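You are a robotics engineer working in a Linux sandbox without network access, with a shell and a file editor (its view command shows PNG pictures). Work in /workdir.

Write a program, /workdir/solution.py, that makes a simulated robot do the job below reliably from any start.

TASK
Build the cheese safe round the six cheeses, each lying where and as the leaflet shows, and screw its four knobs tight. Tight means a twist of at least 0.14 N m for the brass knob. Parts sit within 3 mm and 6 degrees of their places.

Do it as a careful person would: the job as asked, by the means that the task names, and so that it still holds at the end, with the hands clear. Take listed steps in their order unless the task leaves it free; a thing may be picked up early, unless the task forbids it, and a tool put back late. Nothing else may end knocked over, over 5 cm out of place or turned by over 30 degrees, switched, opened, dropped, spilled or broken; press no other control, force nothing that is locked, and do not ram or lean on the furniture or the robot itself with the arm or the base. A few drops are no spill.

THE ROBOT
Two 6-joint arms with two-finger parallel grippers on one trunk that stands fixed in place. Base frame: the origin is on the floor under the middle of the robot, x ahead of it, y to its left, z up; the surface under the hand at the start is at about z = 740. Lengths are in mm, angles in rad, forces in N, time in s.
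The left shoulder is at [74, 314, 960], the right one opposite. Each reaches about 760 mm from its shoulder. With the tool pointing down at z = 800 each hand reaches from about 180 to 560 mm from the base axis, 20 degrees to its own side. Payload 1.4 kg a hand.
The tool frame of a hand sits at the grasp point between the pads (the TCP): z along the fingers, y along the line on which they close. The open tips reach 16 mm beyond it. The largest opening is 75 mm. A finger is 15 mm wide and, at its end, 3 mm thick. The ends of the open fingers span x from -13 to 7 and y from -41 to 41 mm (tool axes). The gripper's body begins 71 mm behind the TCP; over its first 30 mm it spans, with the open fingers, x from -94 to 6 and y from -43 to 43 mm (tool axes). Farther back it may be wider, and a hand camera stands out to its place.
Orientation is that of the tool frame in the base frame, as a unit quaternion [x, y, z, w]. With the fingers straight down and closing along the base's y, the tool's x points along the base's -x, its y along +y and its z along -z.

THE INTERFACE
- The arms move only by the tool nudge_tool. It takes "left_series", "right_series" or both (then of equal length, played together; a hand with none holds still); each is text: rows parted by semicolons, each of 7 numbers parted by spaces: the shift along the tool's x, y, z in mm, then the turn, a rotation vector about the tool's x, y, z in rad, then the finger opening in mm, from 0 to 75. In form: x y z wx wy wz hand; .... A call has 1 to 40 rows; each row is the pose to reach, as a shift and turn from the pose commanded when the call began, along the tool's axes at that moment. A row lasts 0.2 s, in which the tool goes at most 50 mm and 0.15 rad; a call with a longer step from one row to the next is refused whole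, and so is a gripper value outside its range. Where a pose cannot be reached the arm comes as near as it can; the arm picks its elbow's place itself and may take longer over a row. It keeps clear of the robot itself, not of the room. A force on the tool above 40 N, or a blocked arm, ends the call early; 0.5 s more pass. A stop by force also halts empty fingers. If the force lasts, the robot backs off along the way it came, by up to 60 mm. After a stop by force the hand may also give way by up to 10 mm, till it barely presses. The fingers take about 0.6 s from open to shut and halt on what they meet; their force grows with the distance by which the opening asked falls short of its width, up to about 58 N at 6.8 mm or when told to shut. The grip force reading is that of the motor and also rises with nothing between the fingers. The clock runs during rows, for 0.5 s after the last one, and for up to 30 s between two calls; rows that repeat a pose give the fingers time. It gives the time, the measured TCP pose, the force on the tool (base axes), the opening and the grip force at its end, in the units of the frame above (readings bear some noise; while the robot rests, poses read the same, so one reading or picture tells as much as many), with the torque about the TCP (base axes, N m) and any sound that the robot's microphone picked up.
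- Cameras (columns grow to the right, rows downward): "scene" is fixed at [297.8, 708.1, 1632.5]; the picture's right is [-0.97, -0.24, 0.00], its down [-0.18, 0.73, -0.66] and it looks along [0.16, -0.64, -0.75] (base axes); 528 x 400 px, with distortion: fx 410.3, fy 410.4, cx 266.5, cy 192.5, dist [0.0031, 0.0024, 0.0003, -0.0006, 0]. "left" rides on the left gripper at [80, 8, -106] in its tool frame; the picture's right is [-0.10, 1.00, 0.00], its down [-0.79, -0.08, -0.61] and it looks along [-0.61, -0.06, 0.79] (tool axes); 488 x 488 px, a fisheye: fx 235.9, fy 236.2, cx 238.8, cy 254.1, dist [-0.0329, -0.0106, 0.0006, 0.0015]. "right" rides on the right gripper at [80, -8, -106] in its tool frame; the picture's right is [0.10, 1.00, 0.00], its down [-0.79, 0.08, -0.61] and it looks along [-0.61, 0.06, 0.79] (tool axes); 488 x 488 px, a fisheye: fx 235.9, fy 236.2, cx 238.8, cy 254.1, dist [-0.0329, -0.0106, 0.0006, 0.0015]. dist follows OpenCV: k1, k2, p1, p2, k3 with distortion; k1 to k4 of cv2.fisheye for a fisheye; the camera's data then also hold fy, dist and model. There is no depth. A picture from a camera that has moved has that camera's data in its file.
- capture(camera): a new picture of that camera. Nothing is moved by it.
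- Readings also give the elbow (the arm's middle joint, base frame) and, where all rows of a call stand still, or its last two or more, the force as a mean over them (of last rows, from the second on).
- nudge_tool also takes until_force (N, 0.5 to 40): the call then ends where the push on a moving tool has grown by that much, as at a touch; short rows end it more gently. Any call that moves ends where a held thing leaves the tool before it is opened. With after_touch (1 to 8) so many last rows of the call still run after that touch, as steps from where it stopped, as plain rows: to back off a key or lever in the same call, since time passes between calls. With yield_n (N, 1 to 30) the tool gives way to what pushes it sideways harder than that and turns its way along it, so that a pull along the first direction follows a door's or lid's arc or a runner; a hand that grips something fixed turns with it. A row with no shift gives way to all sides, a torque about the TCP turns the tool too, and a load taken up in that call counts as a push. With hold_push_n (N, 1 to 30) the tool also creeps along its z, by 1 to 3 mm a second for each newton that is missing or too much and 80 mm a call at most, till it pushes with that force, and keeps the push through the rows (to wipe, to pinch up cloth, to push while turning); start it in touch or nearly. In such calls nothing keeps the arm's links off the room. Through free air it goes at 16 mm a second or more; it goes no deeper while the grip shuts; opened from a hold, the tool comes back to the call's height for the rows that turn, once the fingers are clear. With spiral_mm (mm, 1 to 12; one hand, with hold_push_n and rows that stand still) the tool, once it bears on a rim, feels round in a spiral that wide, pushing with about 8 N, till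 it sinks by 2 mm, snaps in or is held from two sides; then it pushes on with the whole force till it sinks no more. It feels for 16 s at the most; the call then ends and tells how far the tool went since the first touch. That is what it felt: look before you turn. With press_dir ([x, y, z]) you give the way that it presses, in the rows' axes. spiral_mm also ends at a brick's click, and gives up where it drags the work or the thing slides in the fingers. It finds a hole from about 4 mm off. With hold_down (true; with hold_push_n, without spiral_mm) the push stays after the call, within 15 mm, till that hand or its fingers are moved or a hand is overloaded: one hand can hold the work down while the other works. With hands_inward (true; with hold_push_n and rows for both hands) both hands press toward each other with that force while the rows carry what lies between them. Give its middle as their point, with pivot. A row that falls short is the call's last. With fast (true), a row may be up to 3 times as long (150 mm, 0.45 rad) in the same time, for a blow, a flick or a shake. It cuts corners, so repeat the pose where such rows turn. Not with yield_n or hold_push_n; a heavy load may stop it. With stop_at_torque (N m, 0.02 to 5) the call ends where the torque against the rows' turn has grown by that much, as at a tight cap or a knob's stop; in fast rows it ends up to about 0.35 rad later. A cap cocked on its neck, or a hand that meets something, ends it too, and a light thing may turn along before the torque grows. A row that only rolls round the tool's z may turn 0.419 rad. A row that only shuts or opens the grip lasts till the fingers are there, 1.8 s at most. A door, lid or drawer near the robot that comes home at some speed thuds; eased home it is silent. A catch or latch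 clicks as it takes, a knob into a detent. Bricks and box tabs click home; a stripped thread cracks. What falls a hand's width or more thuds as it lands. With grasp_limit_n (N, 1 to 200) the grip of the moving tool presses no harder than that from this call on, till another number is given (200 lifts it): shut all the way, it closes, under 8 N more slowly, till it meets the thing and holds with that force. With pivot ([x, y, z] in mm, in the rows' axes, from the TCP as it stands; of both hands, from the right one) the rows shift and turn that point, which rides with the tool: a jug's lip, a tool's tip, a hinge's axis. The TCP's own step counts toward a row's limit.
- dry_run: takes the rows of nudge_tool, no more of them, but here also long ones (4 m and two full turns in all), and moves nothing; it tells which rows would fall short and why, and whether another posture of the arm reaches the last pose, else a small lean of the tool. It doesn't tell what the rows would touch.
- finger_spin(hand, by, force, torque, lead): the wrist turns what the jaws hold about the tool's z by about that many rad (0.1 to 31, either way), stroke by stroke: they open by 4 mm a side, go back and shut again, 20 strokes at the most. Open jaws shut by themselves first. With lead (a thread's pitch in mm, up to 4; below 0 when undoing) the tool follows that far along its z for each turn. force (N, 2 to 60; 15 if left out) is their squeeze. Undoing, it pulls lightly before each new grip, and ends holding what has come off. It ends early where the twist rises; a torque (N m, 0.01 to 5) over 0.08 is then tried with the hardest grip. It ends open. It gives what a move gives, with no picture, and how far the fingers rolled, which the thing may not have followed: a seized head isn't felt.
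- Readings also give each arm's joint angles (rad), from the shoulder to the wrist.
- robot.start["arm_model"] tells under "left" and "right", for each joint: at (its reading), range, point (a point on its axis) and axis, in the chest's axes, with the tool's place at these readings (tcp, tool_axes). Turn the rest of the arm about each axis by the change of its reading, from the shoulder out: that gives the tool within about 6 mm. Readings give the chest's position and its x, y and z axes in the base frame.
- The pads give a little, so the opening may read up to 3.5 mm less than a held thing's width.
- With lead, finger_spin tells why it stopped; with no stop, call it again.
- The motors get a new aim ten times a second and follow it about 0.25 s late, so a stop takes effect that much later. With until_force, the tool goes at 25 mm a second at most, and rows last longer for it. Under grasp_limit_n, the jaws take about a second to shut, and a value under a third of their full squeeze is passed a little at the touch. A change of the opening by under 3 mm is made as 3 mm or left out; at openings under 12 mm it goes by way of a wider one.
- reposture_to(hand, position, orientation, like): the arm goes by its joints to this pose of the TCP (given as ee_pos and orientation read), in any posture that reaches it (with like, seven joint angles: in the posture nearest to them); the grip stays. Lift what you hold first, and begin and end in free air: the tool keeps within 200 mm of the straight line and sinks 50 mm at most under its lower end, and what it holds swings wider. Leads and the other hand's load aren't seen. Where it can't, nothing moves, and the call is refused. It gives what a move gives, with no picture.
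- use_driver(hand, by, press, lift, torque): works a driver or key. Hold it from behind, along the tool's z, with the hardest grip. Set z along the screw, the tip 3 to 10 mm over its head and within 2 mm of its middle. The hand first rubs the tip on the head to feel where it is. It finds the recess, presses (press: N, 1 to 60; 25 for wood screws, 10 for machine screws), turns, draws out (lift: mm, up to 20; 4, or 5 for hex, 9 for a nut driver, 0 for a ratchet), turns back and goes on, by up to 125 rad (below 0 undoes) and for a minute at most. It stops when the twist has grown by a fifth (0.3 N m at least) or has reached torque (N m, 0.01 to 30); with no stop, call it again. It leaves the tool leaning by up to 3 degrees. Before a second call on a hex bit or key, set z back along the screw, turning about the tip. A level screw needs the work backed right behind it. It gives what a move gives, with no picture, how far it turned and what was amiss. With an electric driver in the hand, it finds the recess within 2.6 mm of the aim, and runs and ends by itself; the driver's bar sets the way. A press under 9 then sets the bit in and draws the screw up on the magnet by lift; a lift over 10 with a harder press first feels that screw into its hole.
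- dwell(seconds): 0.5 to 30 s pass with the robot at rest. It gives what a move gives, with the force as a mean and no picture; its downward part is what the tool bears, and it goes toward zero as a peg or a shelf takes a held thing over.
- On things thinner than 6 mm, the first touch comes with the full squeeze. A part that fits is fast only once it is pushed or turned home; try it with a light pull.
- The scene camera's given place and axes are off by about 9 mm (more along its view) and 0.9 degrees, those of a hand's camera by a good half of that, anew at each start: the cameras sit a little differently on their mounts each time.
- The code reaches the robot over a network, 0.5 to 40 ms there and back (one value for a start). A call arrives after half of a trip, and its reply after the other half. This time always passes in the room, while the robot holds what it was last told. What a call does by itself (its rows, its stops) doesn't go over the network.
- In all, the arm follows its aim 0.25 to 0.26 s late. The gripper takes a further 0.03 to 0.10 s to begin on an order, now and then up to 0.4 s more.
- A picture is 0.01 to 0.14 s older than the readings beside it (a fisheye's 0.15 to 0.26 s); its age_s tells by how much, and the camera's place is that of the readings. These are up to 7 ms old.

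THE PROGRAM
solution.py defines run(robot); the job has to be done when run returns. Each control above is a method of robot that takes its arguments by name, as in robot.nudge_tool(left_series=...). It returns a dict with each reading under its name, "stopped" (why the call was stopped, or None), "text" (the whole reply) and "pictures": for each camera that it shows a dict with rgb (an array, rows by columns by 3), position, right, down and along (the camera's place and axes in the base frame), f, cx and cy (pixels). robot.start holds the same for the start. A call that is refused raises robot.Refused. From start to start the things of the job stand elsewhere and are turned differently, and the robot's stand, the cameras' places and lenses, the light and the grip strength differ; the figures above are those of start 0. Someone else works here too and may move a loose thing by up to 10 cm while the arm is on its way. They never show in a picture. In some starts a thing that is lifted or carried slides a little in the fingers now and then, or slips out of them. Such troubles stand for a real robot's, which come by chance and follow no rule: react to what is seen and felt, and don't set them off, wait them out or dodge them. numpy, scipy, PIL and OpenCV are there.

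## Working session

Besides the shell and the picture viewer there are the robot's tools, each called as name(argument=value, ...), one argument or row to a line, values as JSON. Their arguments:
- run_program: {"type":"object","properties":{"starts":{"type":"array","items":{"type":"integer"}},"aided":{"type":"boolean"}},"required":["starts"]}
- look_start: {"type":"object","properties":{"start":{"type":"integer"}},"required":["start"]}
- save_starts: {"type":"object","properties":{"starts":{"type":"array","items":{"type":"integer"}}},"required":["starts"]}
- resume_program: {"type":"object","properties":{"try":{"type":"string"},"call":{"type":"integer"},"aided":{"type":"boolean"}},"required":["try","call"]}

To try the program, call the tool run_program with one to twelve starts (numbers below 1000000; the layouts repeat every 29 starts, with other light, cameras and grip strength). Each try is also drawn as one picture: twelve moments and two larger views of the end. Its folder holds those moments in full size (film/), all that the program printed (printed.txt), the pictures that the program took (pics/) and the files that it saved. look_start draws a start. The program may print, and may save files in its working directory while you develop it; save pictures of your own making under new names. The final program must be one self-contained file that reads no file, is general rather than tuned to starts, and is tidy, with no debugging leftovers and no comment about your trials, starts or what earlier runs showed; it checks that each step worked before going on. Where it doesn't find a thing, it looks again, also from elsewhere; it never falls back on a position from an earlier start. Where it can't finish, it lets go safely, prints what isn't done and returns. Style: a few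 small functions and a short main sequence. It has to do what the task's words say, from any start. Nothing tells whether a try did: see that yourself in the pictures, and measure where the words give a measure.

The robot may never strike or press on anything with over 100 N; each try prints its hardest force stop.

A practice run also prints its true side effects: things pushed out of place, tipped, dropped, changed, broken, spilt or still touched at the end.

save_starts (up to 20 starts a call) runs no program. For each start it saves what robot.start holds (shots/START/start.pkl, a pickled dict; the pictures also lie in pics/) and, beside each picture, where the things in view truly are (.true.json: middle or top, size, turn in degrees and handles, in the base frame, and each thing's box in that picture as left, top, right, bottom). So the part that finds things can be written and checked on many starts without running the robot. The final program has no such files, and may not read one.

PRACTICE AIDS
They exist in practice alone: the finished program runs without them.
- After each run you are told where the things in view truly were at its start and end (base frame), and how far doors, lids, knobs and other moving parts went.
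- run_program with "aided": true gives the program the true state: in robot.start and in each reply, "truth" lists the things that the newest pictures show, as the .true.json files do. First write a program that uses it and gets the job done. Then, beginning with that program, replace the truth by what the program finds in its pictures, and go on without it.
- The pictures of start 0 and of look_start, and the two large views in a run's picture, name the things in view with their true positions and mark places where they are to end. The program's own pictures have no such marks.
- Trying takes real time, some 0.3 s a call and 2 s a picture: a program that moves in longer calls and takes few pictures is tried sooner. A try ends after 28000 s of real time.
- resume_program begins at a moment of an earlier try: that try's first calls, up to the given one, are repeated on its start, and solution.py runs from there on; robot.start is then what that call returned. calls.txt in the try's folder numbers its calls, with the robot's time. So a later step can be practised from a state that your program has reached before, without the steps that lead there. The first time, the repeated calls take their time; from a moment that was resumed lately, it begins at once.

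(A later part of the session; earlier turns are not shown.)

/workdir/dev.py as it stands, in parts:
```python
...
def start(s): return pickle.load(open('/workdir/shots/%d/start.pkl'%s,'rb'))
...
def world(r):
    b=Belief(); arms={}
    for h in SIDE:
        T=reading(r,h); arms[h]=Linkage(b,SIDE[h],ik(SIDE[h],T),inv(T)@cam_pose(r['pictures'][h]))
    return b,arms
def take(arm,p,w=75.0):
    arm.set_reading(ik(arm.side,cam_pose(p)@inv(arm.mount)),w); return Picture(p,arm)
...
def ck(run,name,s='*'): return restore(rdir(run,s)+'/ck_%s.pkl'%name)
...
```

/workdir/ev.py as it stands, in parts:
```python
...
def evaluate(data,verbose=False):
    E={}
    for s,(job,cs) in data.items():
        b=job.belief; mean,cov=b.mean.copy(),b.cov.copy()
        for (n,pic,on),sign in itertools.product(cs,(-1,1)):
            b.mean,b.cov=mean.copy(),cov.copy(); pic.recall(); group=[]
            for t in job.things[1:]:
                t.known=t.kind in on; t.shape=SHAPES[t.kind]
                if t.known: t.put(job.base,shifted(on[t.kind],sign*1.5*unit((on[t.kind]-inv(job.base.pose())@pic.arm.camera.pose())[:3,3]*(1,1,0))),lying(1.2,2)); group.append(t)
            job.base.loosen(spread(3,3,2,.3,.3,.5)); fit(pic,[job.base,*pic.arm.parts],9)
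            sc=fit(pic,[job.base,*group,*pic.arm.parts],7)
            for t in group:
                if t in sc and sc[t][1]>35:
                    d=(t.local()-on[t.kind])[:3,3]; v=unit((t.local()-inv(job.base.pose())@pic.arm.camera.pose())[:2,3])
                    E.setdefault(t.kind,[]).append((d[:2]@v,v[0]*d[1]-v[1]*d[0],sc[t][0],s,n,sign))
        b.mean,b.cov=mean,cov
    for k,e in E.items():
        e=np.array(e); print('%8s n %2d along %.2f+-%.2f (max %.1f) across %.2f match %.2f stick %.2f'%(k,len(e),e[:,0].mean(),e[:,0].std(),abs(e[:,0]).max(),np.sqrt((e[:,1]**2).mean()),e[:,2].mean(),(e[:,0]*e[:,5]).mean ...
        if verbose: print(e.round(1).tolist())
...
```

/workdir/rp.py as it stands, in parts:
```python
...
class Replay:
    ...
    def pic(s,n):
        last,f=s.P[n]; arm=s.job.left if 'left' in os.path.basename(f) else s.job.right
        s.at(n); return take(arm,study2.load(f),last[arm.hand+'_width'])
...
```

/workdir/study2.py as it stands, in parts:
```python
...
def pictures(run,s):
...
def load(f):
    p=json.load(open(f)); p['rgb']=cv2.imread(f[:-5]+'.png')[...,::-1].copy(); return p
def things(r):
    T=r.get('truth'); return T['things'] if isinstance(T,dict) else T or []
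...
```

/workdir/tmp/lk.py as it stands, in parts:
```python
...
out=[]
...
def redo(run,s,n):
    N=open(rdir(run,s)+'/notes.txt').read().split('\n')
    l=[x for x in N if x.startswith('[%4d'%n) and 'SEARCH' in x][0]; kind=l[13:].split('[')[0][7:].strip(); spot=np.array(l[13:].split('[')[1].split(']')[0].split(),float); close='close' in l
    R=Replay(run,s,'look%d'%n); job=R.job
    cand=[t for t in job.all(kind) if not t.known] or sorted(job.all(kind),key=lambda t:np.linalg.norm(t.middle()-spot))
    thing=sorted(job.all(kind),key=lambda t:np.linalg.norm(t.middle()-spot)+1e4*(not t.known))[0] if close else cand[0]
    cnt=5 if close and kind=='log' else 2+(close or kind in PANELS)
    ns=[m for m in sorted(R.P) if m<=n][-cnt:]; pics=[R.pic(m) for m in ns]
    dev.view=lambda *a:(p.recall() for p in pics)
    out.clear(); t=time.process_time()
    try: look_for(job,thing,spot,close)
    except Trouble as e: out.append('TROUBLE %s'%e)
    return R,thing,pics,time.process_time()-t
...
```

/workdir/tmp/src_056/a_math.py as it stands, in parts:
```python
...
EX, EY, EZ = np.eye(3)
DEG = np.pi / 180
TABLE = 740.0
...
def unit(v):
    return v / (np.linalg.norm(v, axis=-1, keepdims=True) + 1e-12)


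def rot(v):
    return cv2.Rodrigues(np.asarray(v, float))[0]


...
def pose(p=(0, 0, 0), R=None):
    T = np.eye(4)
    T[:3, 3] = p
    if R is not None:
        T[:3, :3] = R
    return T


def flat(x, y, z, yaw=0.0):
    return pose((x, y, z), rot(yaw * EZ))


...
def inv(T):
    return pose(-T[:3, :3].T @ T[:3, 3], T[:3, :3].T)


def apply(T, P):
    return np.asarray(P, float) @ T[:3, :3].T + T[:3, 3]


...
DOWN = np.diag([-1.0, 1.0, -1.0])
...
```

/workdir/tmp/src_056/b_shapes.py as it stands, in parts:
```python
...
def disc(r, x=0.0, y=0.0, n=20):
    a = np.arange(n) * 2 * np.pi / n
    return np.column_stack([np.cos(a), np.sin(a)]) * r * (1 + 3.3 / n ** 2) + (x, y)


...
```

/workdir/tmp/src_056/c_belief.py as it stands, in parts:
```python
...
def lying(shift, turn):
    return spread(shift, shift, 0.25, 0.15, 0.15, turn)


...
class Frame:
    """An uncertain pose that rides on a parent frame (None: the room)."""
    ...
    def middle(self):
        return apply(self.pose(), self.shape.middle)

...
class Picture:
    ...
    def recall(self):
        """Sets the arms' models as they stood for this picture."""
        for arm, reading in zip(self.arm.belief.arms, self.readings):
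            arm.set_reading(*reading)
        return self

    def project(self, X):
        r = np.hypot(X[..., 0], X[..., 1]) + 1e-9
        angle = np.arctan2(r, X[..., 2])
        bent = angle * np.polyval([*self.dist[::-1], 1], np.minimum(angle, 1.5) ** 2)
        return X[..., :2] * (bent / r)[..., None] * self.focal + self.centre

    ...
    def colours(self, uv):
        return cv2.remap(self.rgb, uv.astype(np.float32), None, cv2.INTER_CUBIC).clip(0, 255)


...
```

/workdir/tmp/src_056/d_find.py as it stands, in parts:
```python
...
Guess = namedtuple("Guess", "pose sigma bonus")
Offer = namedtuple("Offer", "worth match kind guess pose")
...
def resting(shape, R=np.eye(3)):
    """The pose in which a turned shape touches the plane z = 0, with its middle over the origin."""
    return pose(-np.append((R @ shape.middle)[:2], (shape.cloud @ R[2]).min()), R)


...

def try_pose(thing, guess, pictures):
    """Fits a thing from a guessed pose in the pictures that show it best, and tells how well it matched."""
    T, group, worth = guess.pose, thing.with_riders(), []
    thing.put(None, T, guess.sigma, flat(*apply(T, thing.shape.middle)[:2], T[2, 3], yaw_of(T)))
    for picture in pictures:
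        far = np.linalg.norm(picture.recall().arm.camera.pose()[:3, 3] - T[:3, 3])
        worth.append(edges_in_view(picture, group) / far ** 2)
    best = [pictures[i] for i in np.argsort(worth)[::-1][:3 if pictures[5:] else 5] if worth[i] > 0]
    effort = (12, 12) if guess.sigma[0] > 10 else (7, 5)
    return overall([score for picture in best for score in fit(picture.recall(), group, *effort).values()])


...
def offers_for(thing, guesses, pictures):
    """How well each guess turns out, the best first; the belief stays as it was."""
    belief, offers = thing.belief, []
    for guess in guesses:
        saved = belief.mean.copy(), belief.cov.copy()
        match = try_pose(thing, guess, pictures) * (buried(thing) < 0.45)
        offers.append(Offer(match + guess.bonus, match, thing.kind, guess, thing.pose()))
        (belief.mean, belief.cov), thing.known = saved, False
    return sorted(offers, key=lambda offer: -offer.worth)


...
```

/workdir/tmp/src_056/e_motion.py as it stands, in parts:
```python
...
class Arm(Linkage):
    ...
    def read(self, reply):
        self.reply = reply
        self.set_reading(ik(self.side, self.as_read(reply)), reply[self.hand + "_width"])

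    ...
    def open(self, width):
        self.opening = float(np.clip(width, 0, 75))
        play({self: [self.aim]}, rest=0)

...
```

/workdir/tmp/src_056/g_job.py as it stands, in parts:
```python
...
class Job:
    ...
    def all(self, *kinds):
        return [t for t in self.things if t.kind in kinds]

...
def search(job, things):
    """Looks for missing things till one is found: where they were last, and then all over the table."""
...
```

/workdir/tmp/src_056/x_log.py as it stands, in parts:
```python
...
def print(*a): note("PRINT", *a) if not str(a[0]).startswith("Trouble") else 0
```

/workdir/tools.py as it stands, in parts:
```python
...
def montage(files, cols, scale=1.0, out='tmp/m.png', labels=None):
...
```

```bash
cd /workdir && cat rp.py | cut -c1-220; grep -hE "SEARCH knob|won't go in" runs/053_start149/notes.txt runs/053_start152/notes.txt runs/055_start172/notes.txt | grep -E "close \[|won't" | cut -c1-130 | head -40
```

```text
"""Replay helpers: pictures and readings of a run"""
from dev import *
import study2
class Replay:
    def __init__(s,run,start,name):
        s.job=ck(run,name,start); s.L={r['n']:r for r in log(run,start)}; s.P={r['n']:(last,f) for r,last,f in study2.pictures(run,start)}
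    def at(s,n):
        while 'left_width' not in s.L[n]: n-=1
        for a in s.job.arms: a.read(s.L[n])
    def pic(s,n):
        last,f=s.P[n]; arm=s.job.left if 'left' in os.path.basename(f) else s.job.right
        s.at(n); return take(arm,study2.load(f),last[arm.hand+'_width'])
    def truth(s,n,name): return [t for t in study2.things(s.L[n]) if name in t['name']]
[ 912  1431] trouble the knob won't go in
[1073  1603] trouble the knob won't go in
[1075  1605] TROUBLE the knob won't go in
[1094  1647] SEARCH knob [ 446. -275.  751.] close [ 445.5 -275.5  740.1    0.     0.     0.6] 0.03
[1042  1634] trouble the knob won't go in
[1222  1832] trouble the knob won't go in
[1224  1834] TROUBLE the knob won't go in
[1245  1877] SEARCH knob [510. 333. 751.] close [509.8 333.3 740.2  -0.    0.   -2.6] 0.01
[ 810  1458] SEARCH knob [ 382. -207.  896.] close [ 382.1 -210.1  885.2   -0.     0.     1.6] 0.03
[ 833  1539] SEARCH knob [ 383. -209.  891.] close [ 379.3 -207.6  896.1  -64.5   72.    64.8] 89.79
[ 866  1644] SEARCH knob [280.  81. 751.] close [279.6  80.7 740.4  -0.   -0.   -1.1] 0.02
[1089  1896] trouble the knob won't go in
[1304  2116] trouble the knob won't go in
[1305  2117] TROUBLE the knob won't go in
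[1328  2174] SEARCH knob [ 469. -299.  751.] close [ 468.2 -297.7  740.3   -0.     0.     1.3] 0.05
```

```bash
cd /workdir && export OMP_NUM_THREADS=1; cat > tmp/bore.py <<'EOF'
import sys; sys.path.insert(0,'/workdir')
from rp import *
import dev,re
dev.note=lambda *a:0
def bore_sign(picture, knob):
    """How plainly a picture shows a knob's dark bore where its head is believed to be."""
    marks = np.vstack([(0, 0), disc(5.5, n=8), disc(8.5, n=8)]) + np.mgrid[-3:4, -3:4].reshape(2, -1, 1).T.swapaxes(0, 1)
    P = apply(inv(picture.recall().arm.camera.pose()) @ knob.pose(), np.insert(marks, 2, 22, 2))
    red = picture.colours(picture.project(P))[..., 0]
    return np.max((red[:, 1:9].min(1) - red[:, 0]) / (np.percentile(red[:, 1:], 75, 1) + 10))
def facing(p,k):
    return unit(p.recall().arm.camera.pose()[:3,3]-apply(k.pose(),22*EZ))@k.pose()[:3,2]
if sys.argv[1]=='old':
  t0=time.time(); keep=[]
  for d in sorted(glob.glob('runs/05[3-6]_start*')):
    run,s=int(d[5:8]),d.split('start')[1]; L=P=None
    for l in open(d+'/notes.txt'):
        m=re.search(r'SEARCH knob .*close \[(.*?)\] (\S+)',l)
        if not m or not os.path.exists(d+'/ck_look%d.pkl'%int(l[1:5])): continue
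        n=int(l[1:5]); v=np.array(m[1].split(),float)
        try:
            if L is None: R=Replay(run,s,'look%d'%n); L=1
            else: R.job=ck(run,'look%d'%n,s)
        except Exception as e: print(run,s,n,'ERR',e); continue
        job=R.job; T=pose(v[:3],rot(v[3:]*DEG))
        k=sorted(job.all('knob'),key=lambda t:np.linalg.norm(t.middle()-v[:3])+1e4*(not t.known))[0]
        pics=[R.pic(q) for q in [q for q in sorted(R.P) if q<=n][-4 if run>54 else -3:]]
        mt=try_pose(k,Guess(T,lying(2,2),0),pics)
        print(run,s,n,'tilt',round(float(m[2])),'match %.2f'%mt,'S',*['%.2f'%bore_sign(p,k) for p in pics],'F',*['%.1f'%facing(p,k) for p in pics],flush=True)
  print(time.time()-t0)
else:
  job0=ck(56,'survey',205)
  F={int(os.path.basename(f).split('_')[0]):f for f in glob.glob('runs/057_start1002/pics/*.png')}
  for ns in ((931,934,936,938),(1389,1391,1393,1395),(1859,1861,1863,1865),(1950,1953,1955,1957),(1973,1975,1977,1979)):
    b,arms=world(start(0)); pics=[take(arms['right'],study2.load(F[n]),40.) for n in ns]
    spot=np.mean([apply(p.recall().arm.pose(),np.array([24,0,96.])) for p in pics],0)
    k=Frame(b,'knob'); b.things.append(k)
    for name,R0 in (('up',np.eye(3)),('down',DOWN)):
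        G=[Guess(flat(*(spot[:2]+a),TABLE)@resting(k.shape,R0),lying(4,6),0) for a in [0,*disc(6,n=4)]]
        o=offers_for(k,G,pics)[0]; saved=b.mean.copy(),b.cov.copy(); try_pose(k,o.guess,pics)
        print(ns[0],name,'match %.2f'%o.match,'S',*['%.2f'%bore_sign(p,k) for p in pics],'F',*['%.1f'%facing(p,k) for p in pics]); b.mean,b.cov=saved
EOF
time python tmp/bore.py new 2>&1 | tail -12; timeout 400 python tmp/bore.py old > tmp/bore.txt 2>&1; wc -l tmp/bore.txt; tail -1 tmp/bore.txt; python - <<'EOF'
import numpy as np
R=[]
for l in open('/workdir/tmp/bore.txt'):
    if ' S ' in l:
        S=np.array(l.split(' S ')[1].split(' F ')[0].split(),float); R.append((np.median(S),l.strip()))
for r in sorted(R)[::-1][:14]: print('%.2f'%r[0],r[1])
print(np.percentile([r[0] for r in R],[50,90,99]))
EOF
```

```text
Traceback (most recent call last):
  File "/workdir/tmp/bore.py", line 35, in <module>
    b,arms=world(start(0)); pics=[take(arms['right'],study2.load(F[n]),40.) for n in ns]
                                                     ~~~~~~~~~~~^^^^^^
  File "/workdir/study2.py", line 12, in load
    p=json.load(open(f)); p['rgb']=cv2.imread(f[:-5]+'.png')[...,::-1].copy(); return p
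UnicodeDecodeError: 'utf-8' codec can't decode byte 0x89 in position 0: invalid start byte
69 tmp/bore.txt
21.652806520462036
0.78 55 168 616 tilt 0 match 0.78 S 0.85 0.75 0.74 0.82 F 0.9 0.5 0.5 0.9
0.72 55 168 639 tilt 0 match 0.85 S 0.73 0.71 0.82 0.72 F 0.9 0.5 0.7 0.5
0.33 55 168 1118 tilt 0 match 0.78 S 0.87 -0.01 -0.03 0.66 F 0.9 0.5 0.5 0.9
0.22 54 165 851 tilt 7 match 0.55 S -0.03 0.22 0.65 F 0.9 0.6 0.9
0.04 54 163 941 tilt 87 match 0.83 S 0.04 0.06 -0.08 F 0.5 0.3 -0.1
0.03 55 168 1599 tilt 180 match 0.85 S 0.01 0.06 -0.03 0.12 F -0.9 -0.5 -0.9 -0.5
0.02 56 215 925 tilt 87 match 0.85 S 0.03 0.01 0.03 -0.03 F 0.5 0.4 0.5 -0.0
0.02 55 172 810 tilt 0 match 0.74 S 0.00 0.04 0.08 -0.06 F 0.7 0.5 0.5 1.0
0.02 55 170 1006 tilt 0 match 0.88 S 0.06 -0.09 0.05 -0.01 F 0.4 1.0 0.5 0.7
0.02 55 159 854 tilt 86 match 0.79 S 0.00 0.06 0.00 0.04 F 0.9 0.5 0.8 0.6
0.02 54 152 748 tilt 0 match 0.86 S 0.03 -0.03 0.02 F 0.8 0.4 0.7
0.01 55 169 869 tilt 87 match 0.81 S 0.08 0.00 0.00 0.02 F 0.4 -0.1 0.5 0.3
0.00 55 192 1518 tilt 0 match 0.00 S -0.04 0.00 0.00 0.01 F 0.6 0.4 0.7 0.7
0.00 55 192 1438 tilt 0 match 0.51 S -0.02 0.00 0.00 0.02 F 0.6 0.4 0.7 0.7
[-0.035   0.02    0.7448]
real	0m1.552s
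user	0m1.259s
sys	0m0.151s
```

```bash
cd /workdir && export OMP_NUM_THREADS=1; sed -i "s#057_start1002/pics/\*.png#057_start1002/pics/*.json#" tmp/bore.py; python tmp/bore.py new 2>&1 | tail -12; python - <<'EOF'
import sys; sys.path.insert(0,'/workdir')
from rp import *
ims=[];lab=[]
for run,s,n,c in ((55,168,616,4),(55,168,639,4),(55,168,1118,4),(54,165,851,4)):
    P={r['n']:f for r,last,f in study2.pictures(run,s)}
    for q in [q for q in sorted(P) if q<=n][-c:]:
        ims.append(cv2.resize(study2.load(P[q])['rgb'][120:200,200:280,::-1],None,fx=3,fy=3,interpolation=cv2.INTER_CUBIC)); lab.append('%d/%d'%(s,q))
montage(ims,8,labels=lab)
EOF
grep -E "SEARCH knob|TROUBLE|tight|DONE" runs/054_start165/notes.txt | cut -c1-150 | tail
```

```text
Traceback (most recent call last):
  File "/workdir/src/d_find.py", line 255, in try_pose
    worth.append(edges_in_view(picture, group) / far ** 2)
                 ~~~~~~~~~~~~~^^^^^^^^^^^^^^^^
  File "/workdir/src/c_belief.py", line 287, in edges_in_view
    return sum(len(index) for index, _ in visible_edges(picture, bodies).values())
                                          ~~~~~~~~~~~~~^^^^^^^^^^^^^^^^^
  File "/workdir/src/c_belief.py", line 278, in visible_edges
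    shadowed = (owner == id(picture.arm.held)) & (height > POST_HEIGHT - 1)  # the hand darkens the top of a post
                            ^^^^^^^^^^^^^^^^
AttributeError: 'Linkage' object has no attribute 'held'
[ 874  1496] TROUBLE the knob is not where it should be
[ 879  1511] SEARCH knob [520.  35. 896.]  [580.6  65.2 740.1   0.   -0.    2.8] 0.03
[ 886  1546] SEARCH knob [581.  65. 751.] close [ 593.4   70.1  751.1  111.7   27.6 -111.9] 89.92
[ 886  1546] TROUBLE the knob is out of reach
[ 886  1546] TROUBLE the knob is out of reach
[ 886  1546] TROUBLE the knob is out of reach
[ 886  1546] TROUBLE the knob is out of reach
[ 886  1546] TROUBLE the knob is out of reach
[ 886  1546] TROUBLE the knob is out of reach
[ 886  1546] NOT DONE a step failed time and again
```

View /workdir/tmp/m.png

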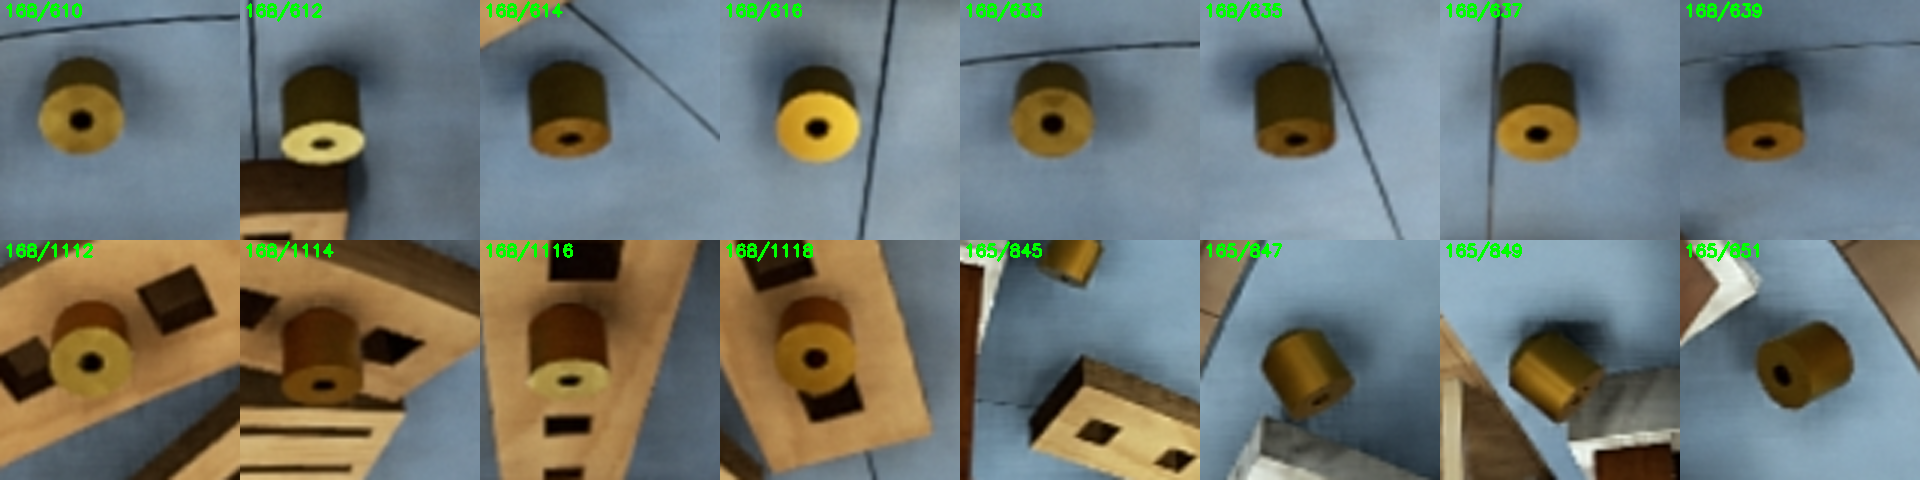

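```bash
cd /workdir && export OMP_NUM_THREADS=1; python - <<'EOF'
p='src/d_find.py'; s=open(p).read()
s=s.replace('''def try_pose(thing, guess, pictures):''','''def bore_sign(picture, knob):
    """1 if a picture shows a knob's dark bore in what is believed to be its foot, -1 if in its head, else 0."""
    T = inv(picture.recall().arm.camera.pose()) @ knob.pose()
    sign, height = (1, 0) if T[:3, 2] @ T[:3, 3] > 0 else (-1, knob.shape.high[2])  # the end that faces the camera
    rings = np.vstack([(0, 0), disc(5.5, n=8), disc(8.5, n=8)]) + np.mgrid[-3:4, -3:4].T.reshape(-1, 1, 2)
    red = picture.colours(picture.project(apply(T, np.insert(rings, 2, height, 2))))[..., 0]
    return sign * np.any(red[:, 1:9].min(1) - red[:, 0] > 0.4 * np.percentile(red[:, 1:], 75, 1) + 4)


def try_pose(thing, guess, pictures):''')
old='''        offers.append(Offer(match + guess.bonus, match, thing.kind, guess, thing.pose()))
'''
assert old in s
s=s.replace(old,'''        bore = np.mean([bore_sign(picture, thing) for picture in pictures]) if thing.kind == "knob" else 0
        offers.append(Offer(match * (1 + 0.4 * bore) + guess.bonus, match, thing.kind, guess, thing.pose()))
''')
open(p,'w').write(s)
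s=open('tmp/lk.py').read().replace("cnt=5 if close and kind=='log' else","cnt=5 if close and kind=='log' else 4 if close and kind=='knob' and run>54 else"); open('tmp/lk.py','w').write(s)
EOF
cat > tmp/bore2.py <<'EOF'
import sys; sys.path.insert(0,'/workdir'); sys.path.insert(0,'/workdir/tmp')
from lk import *
for run,s,n in ((55,168,616),(55,168,639),(55,168,1118),(54,165,851),(55,168,1599),(55,168,1627),(55,171,926),(56,215,925),(55,172,810),(55,170,1006),(55,169,869),(55,159,854)):
    R,thing,pics,t=redo(run,str(s),n); print(run,s,n,round(t),out[-1][:110],[int(bore_sign(p,thing)) for p in pics])
# the pictures of 1002, without a calibration
F={int(os.path.basename(f).split('_')[0]):f for f in glob.glob('runs/057_start1002/pics/*.json')}
for ns in ((931,934,936,938),(1389,1391,1393,1395),(1859,1861,1863,1865),(1950,1953,1955,1957),(1973,1975,1977,1979)):
    b,arms=world(start(0))
    for a in arms.values(): a.held=None
    pics=[take(arms['right'],study2.load(F[n]),40.) for n in ns]
    spot=np.mean([apply(p.recall().arm.pose(),np.array([24,0,96.])) for p in pics],0)
    k=Frame(b,'knob'); b.things.append(k); r=[]
    for name,R0 in (('up',np.eye(3)),('down',DOWN)):
        o=offers_for(k,[Guess(flat(*(spot[:2]+a),TABLE)@resting(k.shape,R0),lying(4,6),0) for a in [0,*disc(6,n=4)]],pics)[0]; r.append('%s %.2f/%.2f'%(name,o.worth,o.match))
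    print(ns[0],r)
EOF
time python tmp/bore2.py 2>&1 | tail -22 | cut -c1-170
```

```text
55 168 616 6 SEARCH knob [484. 275. 751.] close [ 481.6  274.2  762.3   -7.8 -179.8   -0. ] 179.9880571462079 [1, 1, 1, 1]
55 168 639 6 SEARCH knob [476. 319. 751.] close [ 474.2  318.9  762.1   -2.7 -180.     0.1] 179.95911280312055 [1, 1, 1, 1]
55 168 1118 7 SEARCH knob [465. 176. 773.] close [ 463.6  175.3  784.1   -5.9 -179.9    0. ] 179.97108471916405 [1, 1, 1, 1]
54 165 851 6 SEARCH knob [355.  85. 751.] close [ 359.7   82.5  760.7 -155.4   31.9   64.4] 134.9841623806496 [0, 0, 1]
55 168 1599 7 SEARCH knob [ 530. -340.  751.] close [ 528.5 -339.4  762.3   -2.2 -180.     0. ] 179.9674587704751 [1, 1, 1, 1]
55 168 1627 7 SEARCH knob [ 423. -509.  753.] close [ 419.9 -500.9  760.8   96.5  103.9  -40. ] 134.95909716022712 [1, 1, 0, 1]
55 171 926 8 SEARCH knob [442.  52. 896.] close [ 495.8   45.2  762.     3.9 -180.     0. ] 179.99478185420853 [0, 0, 0, 0]
56 215 925 7 SEARCH knob [554. 367. 751.] close [ 564.4  370.5  751.6  116.5   17.3 -122.8] 87.18407404749702 [0, 0, 0, 0]
55 172 810 12 SEARCH knob [ 382. -207.  896.] close [ 382.  -210.1  885.2   -0.     0.    -0.5] 0.0508974792422508 [0, 0, 0, 0]
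55 170 1006 7 SEARCH knob [551. -98. 751.] close [550.  -97.1 740.2  -0.    0.    2.9] 0.029274642112625815 [0, 0, 0, 0]
55 169 869 7 SEARCH knob [309. 247. 751.] close [ 317.4  241.7  751.1 -106.8   26.2  112.2] 86.64145028844077 [0, 0, 0, 0]
55 159 854 6 SEARCH knob [686. 266. 751.] close [ 697.5  266.   750.   119.8    9.8 -128.3] 86.19201437537697 [0, 0, 0, 0]
931 ['up 0.59/0.84', 'down 1.13/0.80']
1389 ['up 0.55/0.79', 'down 1.08/0.77']
1859 ['up 0.59/0.74', 'down 1.01/0.72']
1950 ['up 0.83/0.83', 'down 0.68/0.68']
1973 ['up 0.85/0.85', 'down 0.69/0.69']
real	1m37.128s
user	1m34.701s
sys	0m0.449s
```

```bash
cd /workdir && export OMP_NUM_THREADS=1; sed -n '/^def wrench/,/^def stroke(/p' src/h_main.py; grep -n -A8 "def twist\|def torque" src/e_motion.py | head -30; grep -hE "tight|wrench|torque|twist" runs/056_start205/notes.txt runs/056_start207/notes.txt | cut -c1-170 | head -24; python - <<'EOF'
import pickle,numpy as np
from scipy.spatial.transform import Rotation as Ro
L=pickle.load(open('runs/056_start207/log.pkl','rb'))
for r in L[-22:-2]:
    a=r['args']; h='left' if 'left_series' in a else 'right' if 'right_series' in a else None
    if not h: continue
    z=Ro.from_quat(r[h+'_orientation']).as_matrix()[:,2]
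    print(r['n'],h,a[h+'_series'].split(';')[-1].split()[-2:],{k:v for k,v in a.items() if 'series' not in k},'Mz %.2f'%r[h+'_moment'][2],'grip',r[h+'_grip_force'],(r['stopped'] or '')[:60])
EOF
```

```text
def wrench(arm, path):
    """Turns the knob on slowly with a full grip, and tells the twist that it bears."""
    arm.grip(55)
    play({arm: [fk(arm.side, q) for q in np.linspace(path[0], path[1], 4)]})
    twists = []
    for k in (1, 2, 3):
        arm.follow(path[k:k + 2], 0.5)
        twists.append(arm.reply[arm.hand + "_moment"][2])
    note("  twists", twists)
    arm.open(33)
    arm.follow(path[4::-1], 2)
    return np.mean(sorted(twists)[1:])


def stroke(arm, knob, path):
[1081  1897] !! stopped in row 17 (left hand): the torque grew by the amount asked; the commanded pose is now the measured one []
[1089  1910]   twists [0.41, 0.4, 0.15]
[1091  1913] PRINT A knob is tight: it bears 0.41 N m.
[1137  2056] !! stopped in row 17 (right hand): the torque grew by the amount asked; the commanded pose is now the measured one []
[1145  2070]   twists [0.27, 0.29, 0.26]
[1147  2073] PRINT A knob is tight: it bears 0.28 N m.
[1193  2220] !! stopped in row 13 (right hand): the torque grew by the amount asked; the commanded pose is now the measured one []
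[1201  2232]   twists [0.41, 0.36, 0.14]
[1203  2235] PRINT A knob is tight: it bears 0.39 N m.
[1249  2383] !! stopped in row 12 (right hand): the torque grew by the amount asked; the commanded pose is now the measured one []
[1257  2396]   twists [0.29, 0.3, 0.39]
[1259  2398] PRINT A knob is tight: it bears 0.34 N m.
[ 840  1473] !! stopped in row 12 (right hand): the torque grew by the amount asked; the commanded pose is now the measured one []
[ 848  1485]   twists [0.27, 0.2, 0.36]
[ 850  1488] PRINT A knob is tight: it bears 0.32 N m.
[ 896  1638] !! stopped in row 3 (right hand): the torque grew by the amount asked; the commanded pose is now the measured one []
[ 904  1648]   twists [0.22, 0.32, 0.29]
[ 906  1651] PRINT A knob is tight: it bears 0.30 N m.
[ 963  1812] !! stopped in row 4 (left hand): the torque grew by the amount asked; the commanded pose is now the measured one []
[ 971  1824]   twists [0.25, 0.32, 0.26]
[ 973  1826] PRINT A knob is tight: it bears 0.29 N m.
[1019  1972] !! stopped in row 13 (left hand): the torque grew by the amount asked; the commanded pose is now the measured one []
[1027  1985]   twists [0.3, 0.39, 0.39]
[1029  1988] PRINT A knob is tight: it bears 0.39 N m.
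1010 left ['0.00000', '0.00000'] {'grasp_limit_n': 42} Mz 0.03 grip 38.3 
1011 left ['-2.26891', '0.00000'] {'fast': True, 'stop_at_torque': 0.15} Mz 0.04 grip 38.2 
1012 left ['0.00000', '33.00000'] {} Mz 0.03 grip 0.1 
1013 left ['2.26891', '33.00000'] {'fast': True} Mz 0.01 grip 0.1 
1014 left ['0.00000', '0.00000'] {'grasp_limit_n': 42} Mz 0.00 grip 41.7 
1015 left ['-2.26891', '0.00000'] {'fast': True, 'stop_at_torque': 0.15} Mz 0.04 grip 41.4 
1016 left ['0.00000', '33.00000'] {} Mz 0.04 grip 0.0 
1017 left ['2.26891', '33.00000'] {'fast': True} Mz 0.00 grip 0.2 
1018 left ['0.00000', '0.00000'] {'grasp_limit_n': 42} Mz -0.01 grip 41.2 
1019 left ['-2.26891', '0.00000'] {'fast': True, 'stop_at_torque': 0.15} Mz -0.13 grip 40.8 stopped in row 13 (left hand): the torque grew by the amount
1021 left ['0.00000', '33.00000'] {} Mz 0.02 grip 0.1 
1022 left ['-1.86559', '33.00000'] {'fast': True} Mz -0.01 grip 0.1 
1023 left ['0.00000', '0.00000'] {'grasp_limit_n': 55} Mz -0.03 grip 52.9 
1024 left ['0.17454', '0.00000'] {} Mz 0.20 grip 53.3 
1025 left ['0.17454', '0.00000'] {'fast': False} Mz 0.30 grip 52.8 
1026 left ['0.17454', '0.00000'] {'fast': False} Mz 0.39 grip 53.2 
1027 left ['0.17454', '0.00000'] {'fast': False} Mz 0.39 grip 52.8 
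1028 left ['0.00000', '33.00000'] {} Mz 0.02 grip 0.0 
1029 left ['-0.69814', '33.00000'] {'fast': True} Mz -0.03 grip 0.1 
```

```bash
cd /workdir && export OMP_NUM_THREADS=1; python strip.py solution.py check; diff tmp/final_057.py solution.py; cp solution.py tmp/final_058.py; python -c "import solution"
```

```text
2715 lines; 0 over 120
965a966,974
> def bore_sign(picture, knob):
>     """1 if a picture shows a knob's dark bore in what is believed to be its foot, -1 if in its head, else 0."""
>     T = inv(picture.recall().arm.camera.pose()) @ knob.pose()
>     sign, height = (1, 0) if T[:3, 2] @ T[:3, 3] > 0 else (-1, knob.shape.high[2])  # the end that faces the camera
>     rings = np.vstack([(0, 0), disc(5.5, n=8), disc(8.5, n=8)]) + np.mgrid[-3:4, -3:4].T.reshape(-1, 1, 2)
>     red = picture.colours(picture.project(apply(T, np.insert(rings, 2, height, 2))))[..., 0]
>     return sign * np.any(red[:, 1:9].min(1) - red[:, 0] > 0.4 * np.percentile(red[:, 1:], 75, 1) + 4)
> 
> 
991c1000,1001
<         offers.append(Offer(match + guess.bonus, match, thing.kind, guess, thing.pose()))
---
>         bore = np.mean([bore_sign(picture, thing) for picture in pictures]) if thing.kind == "knob" else 0
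>         offers.append(Offer(match * (1 + 0.4 * bore) + guess.bonus, match, thing.kind, guess, thing.pose()))
```

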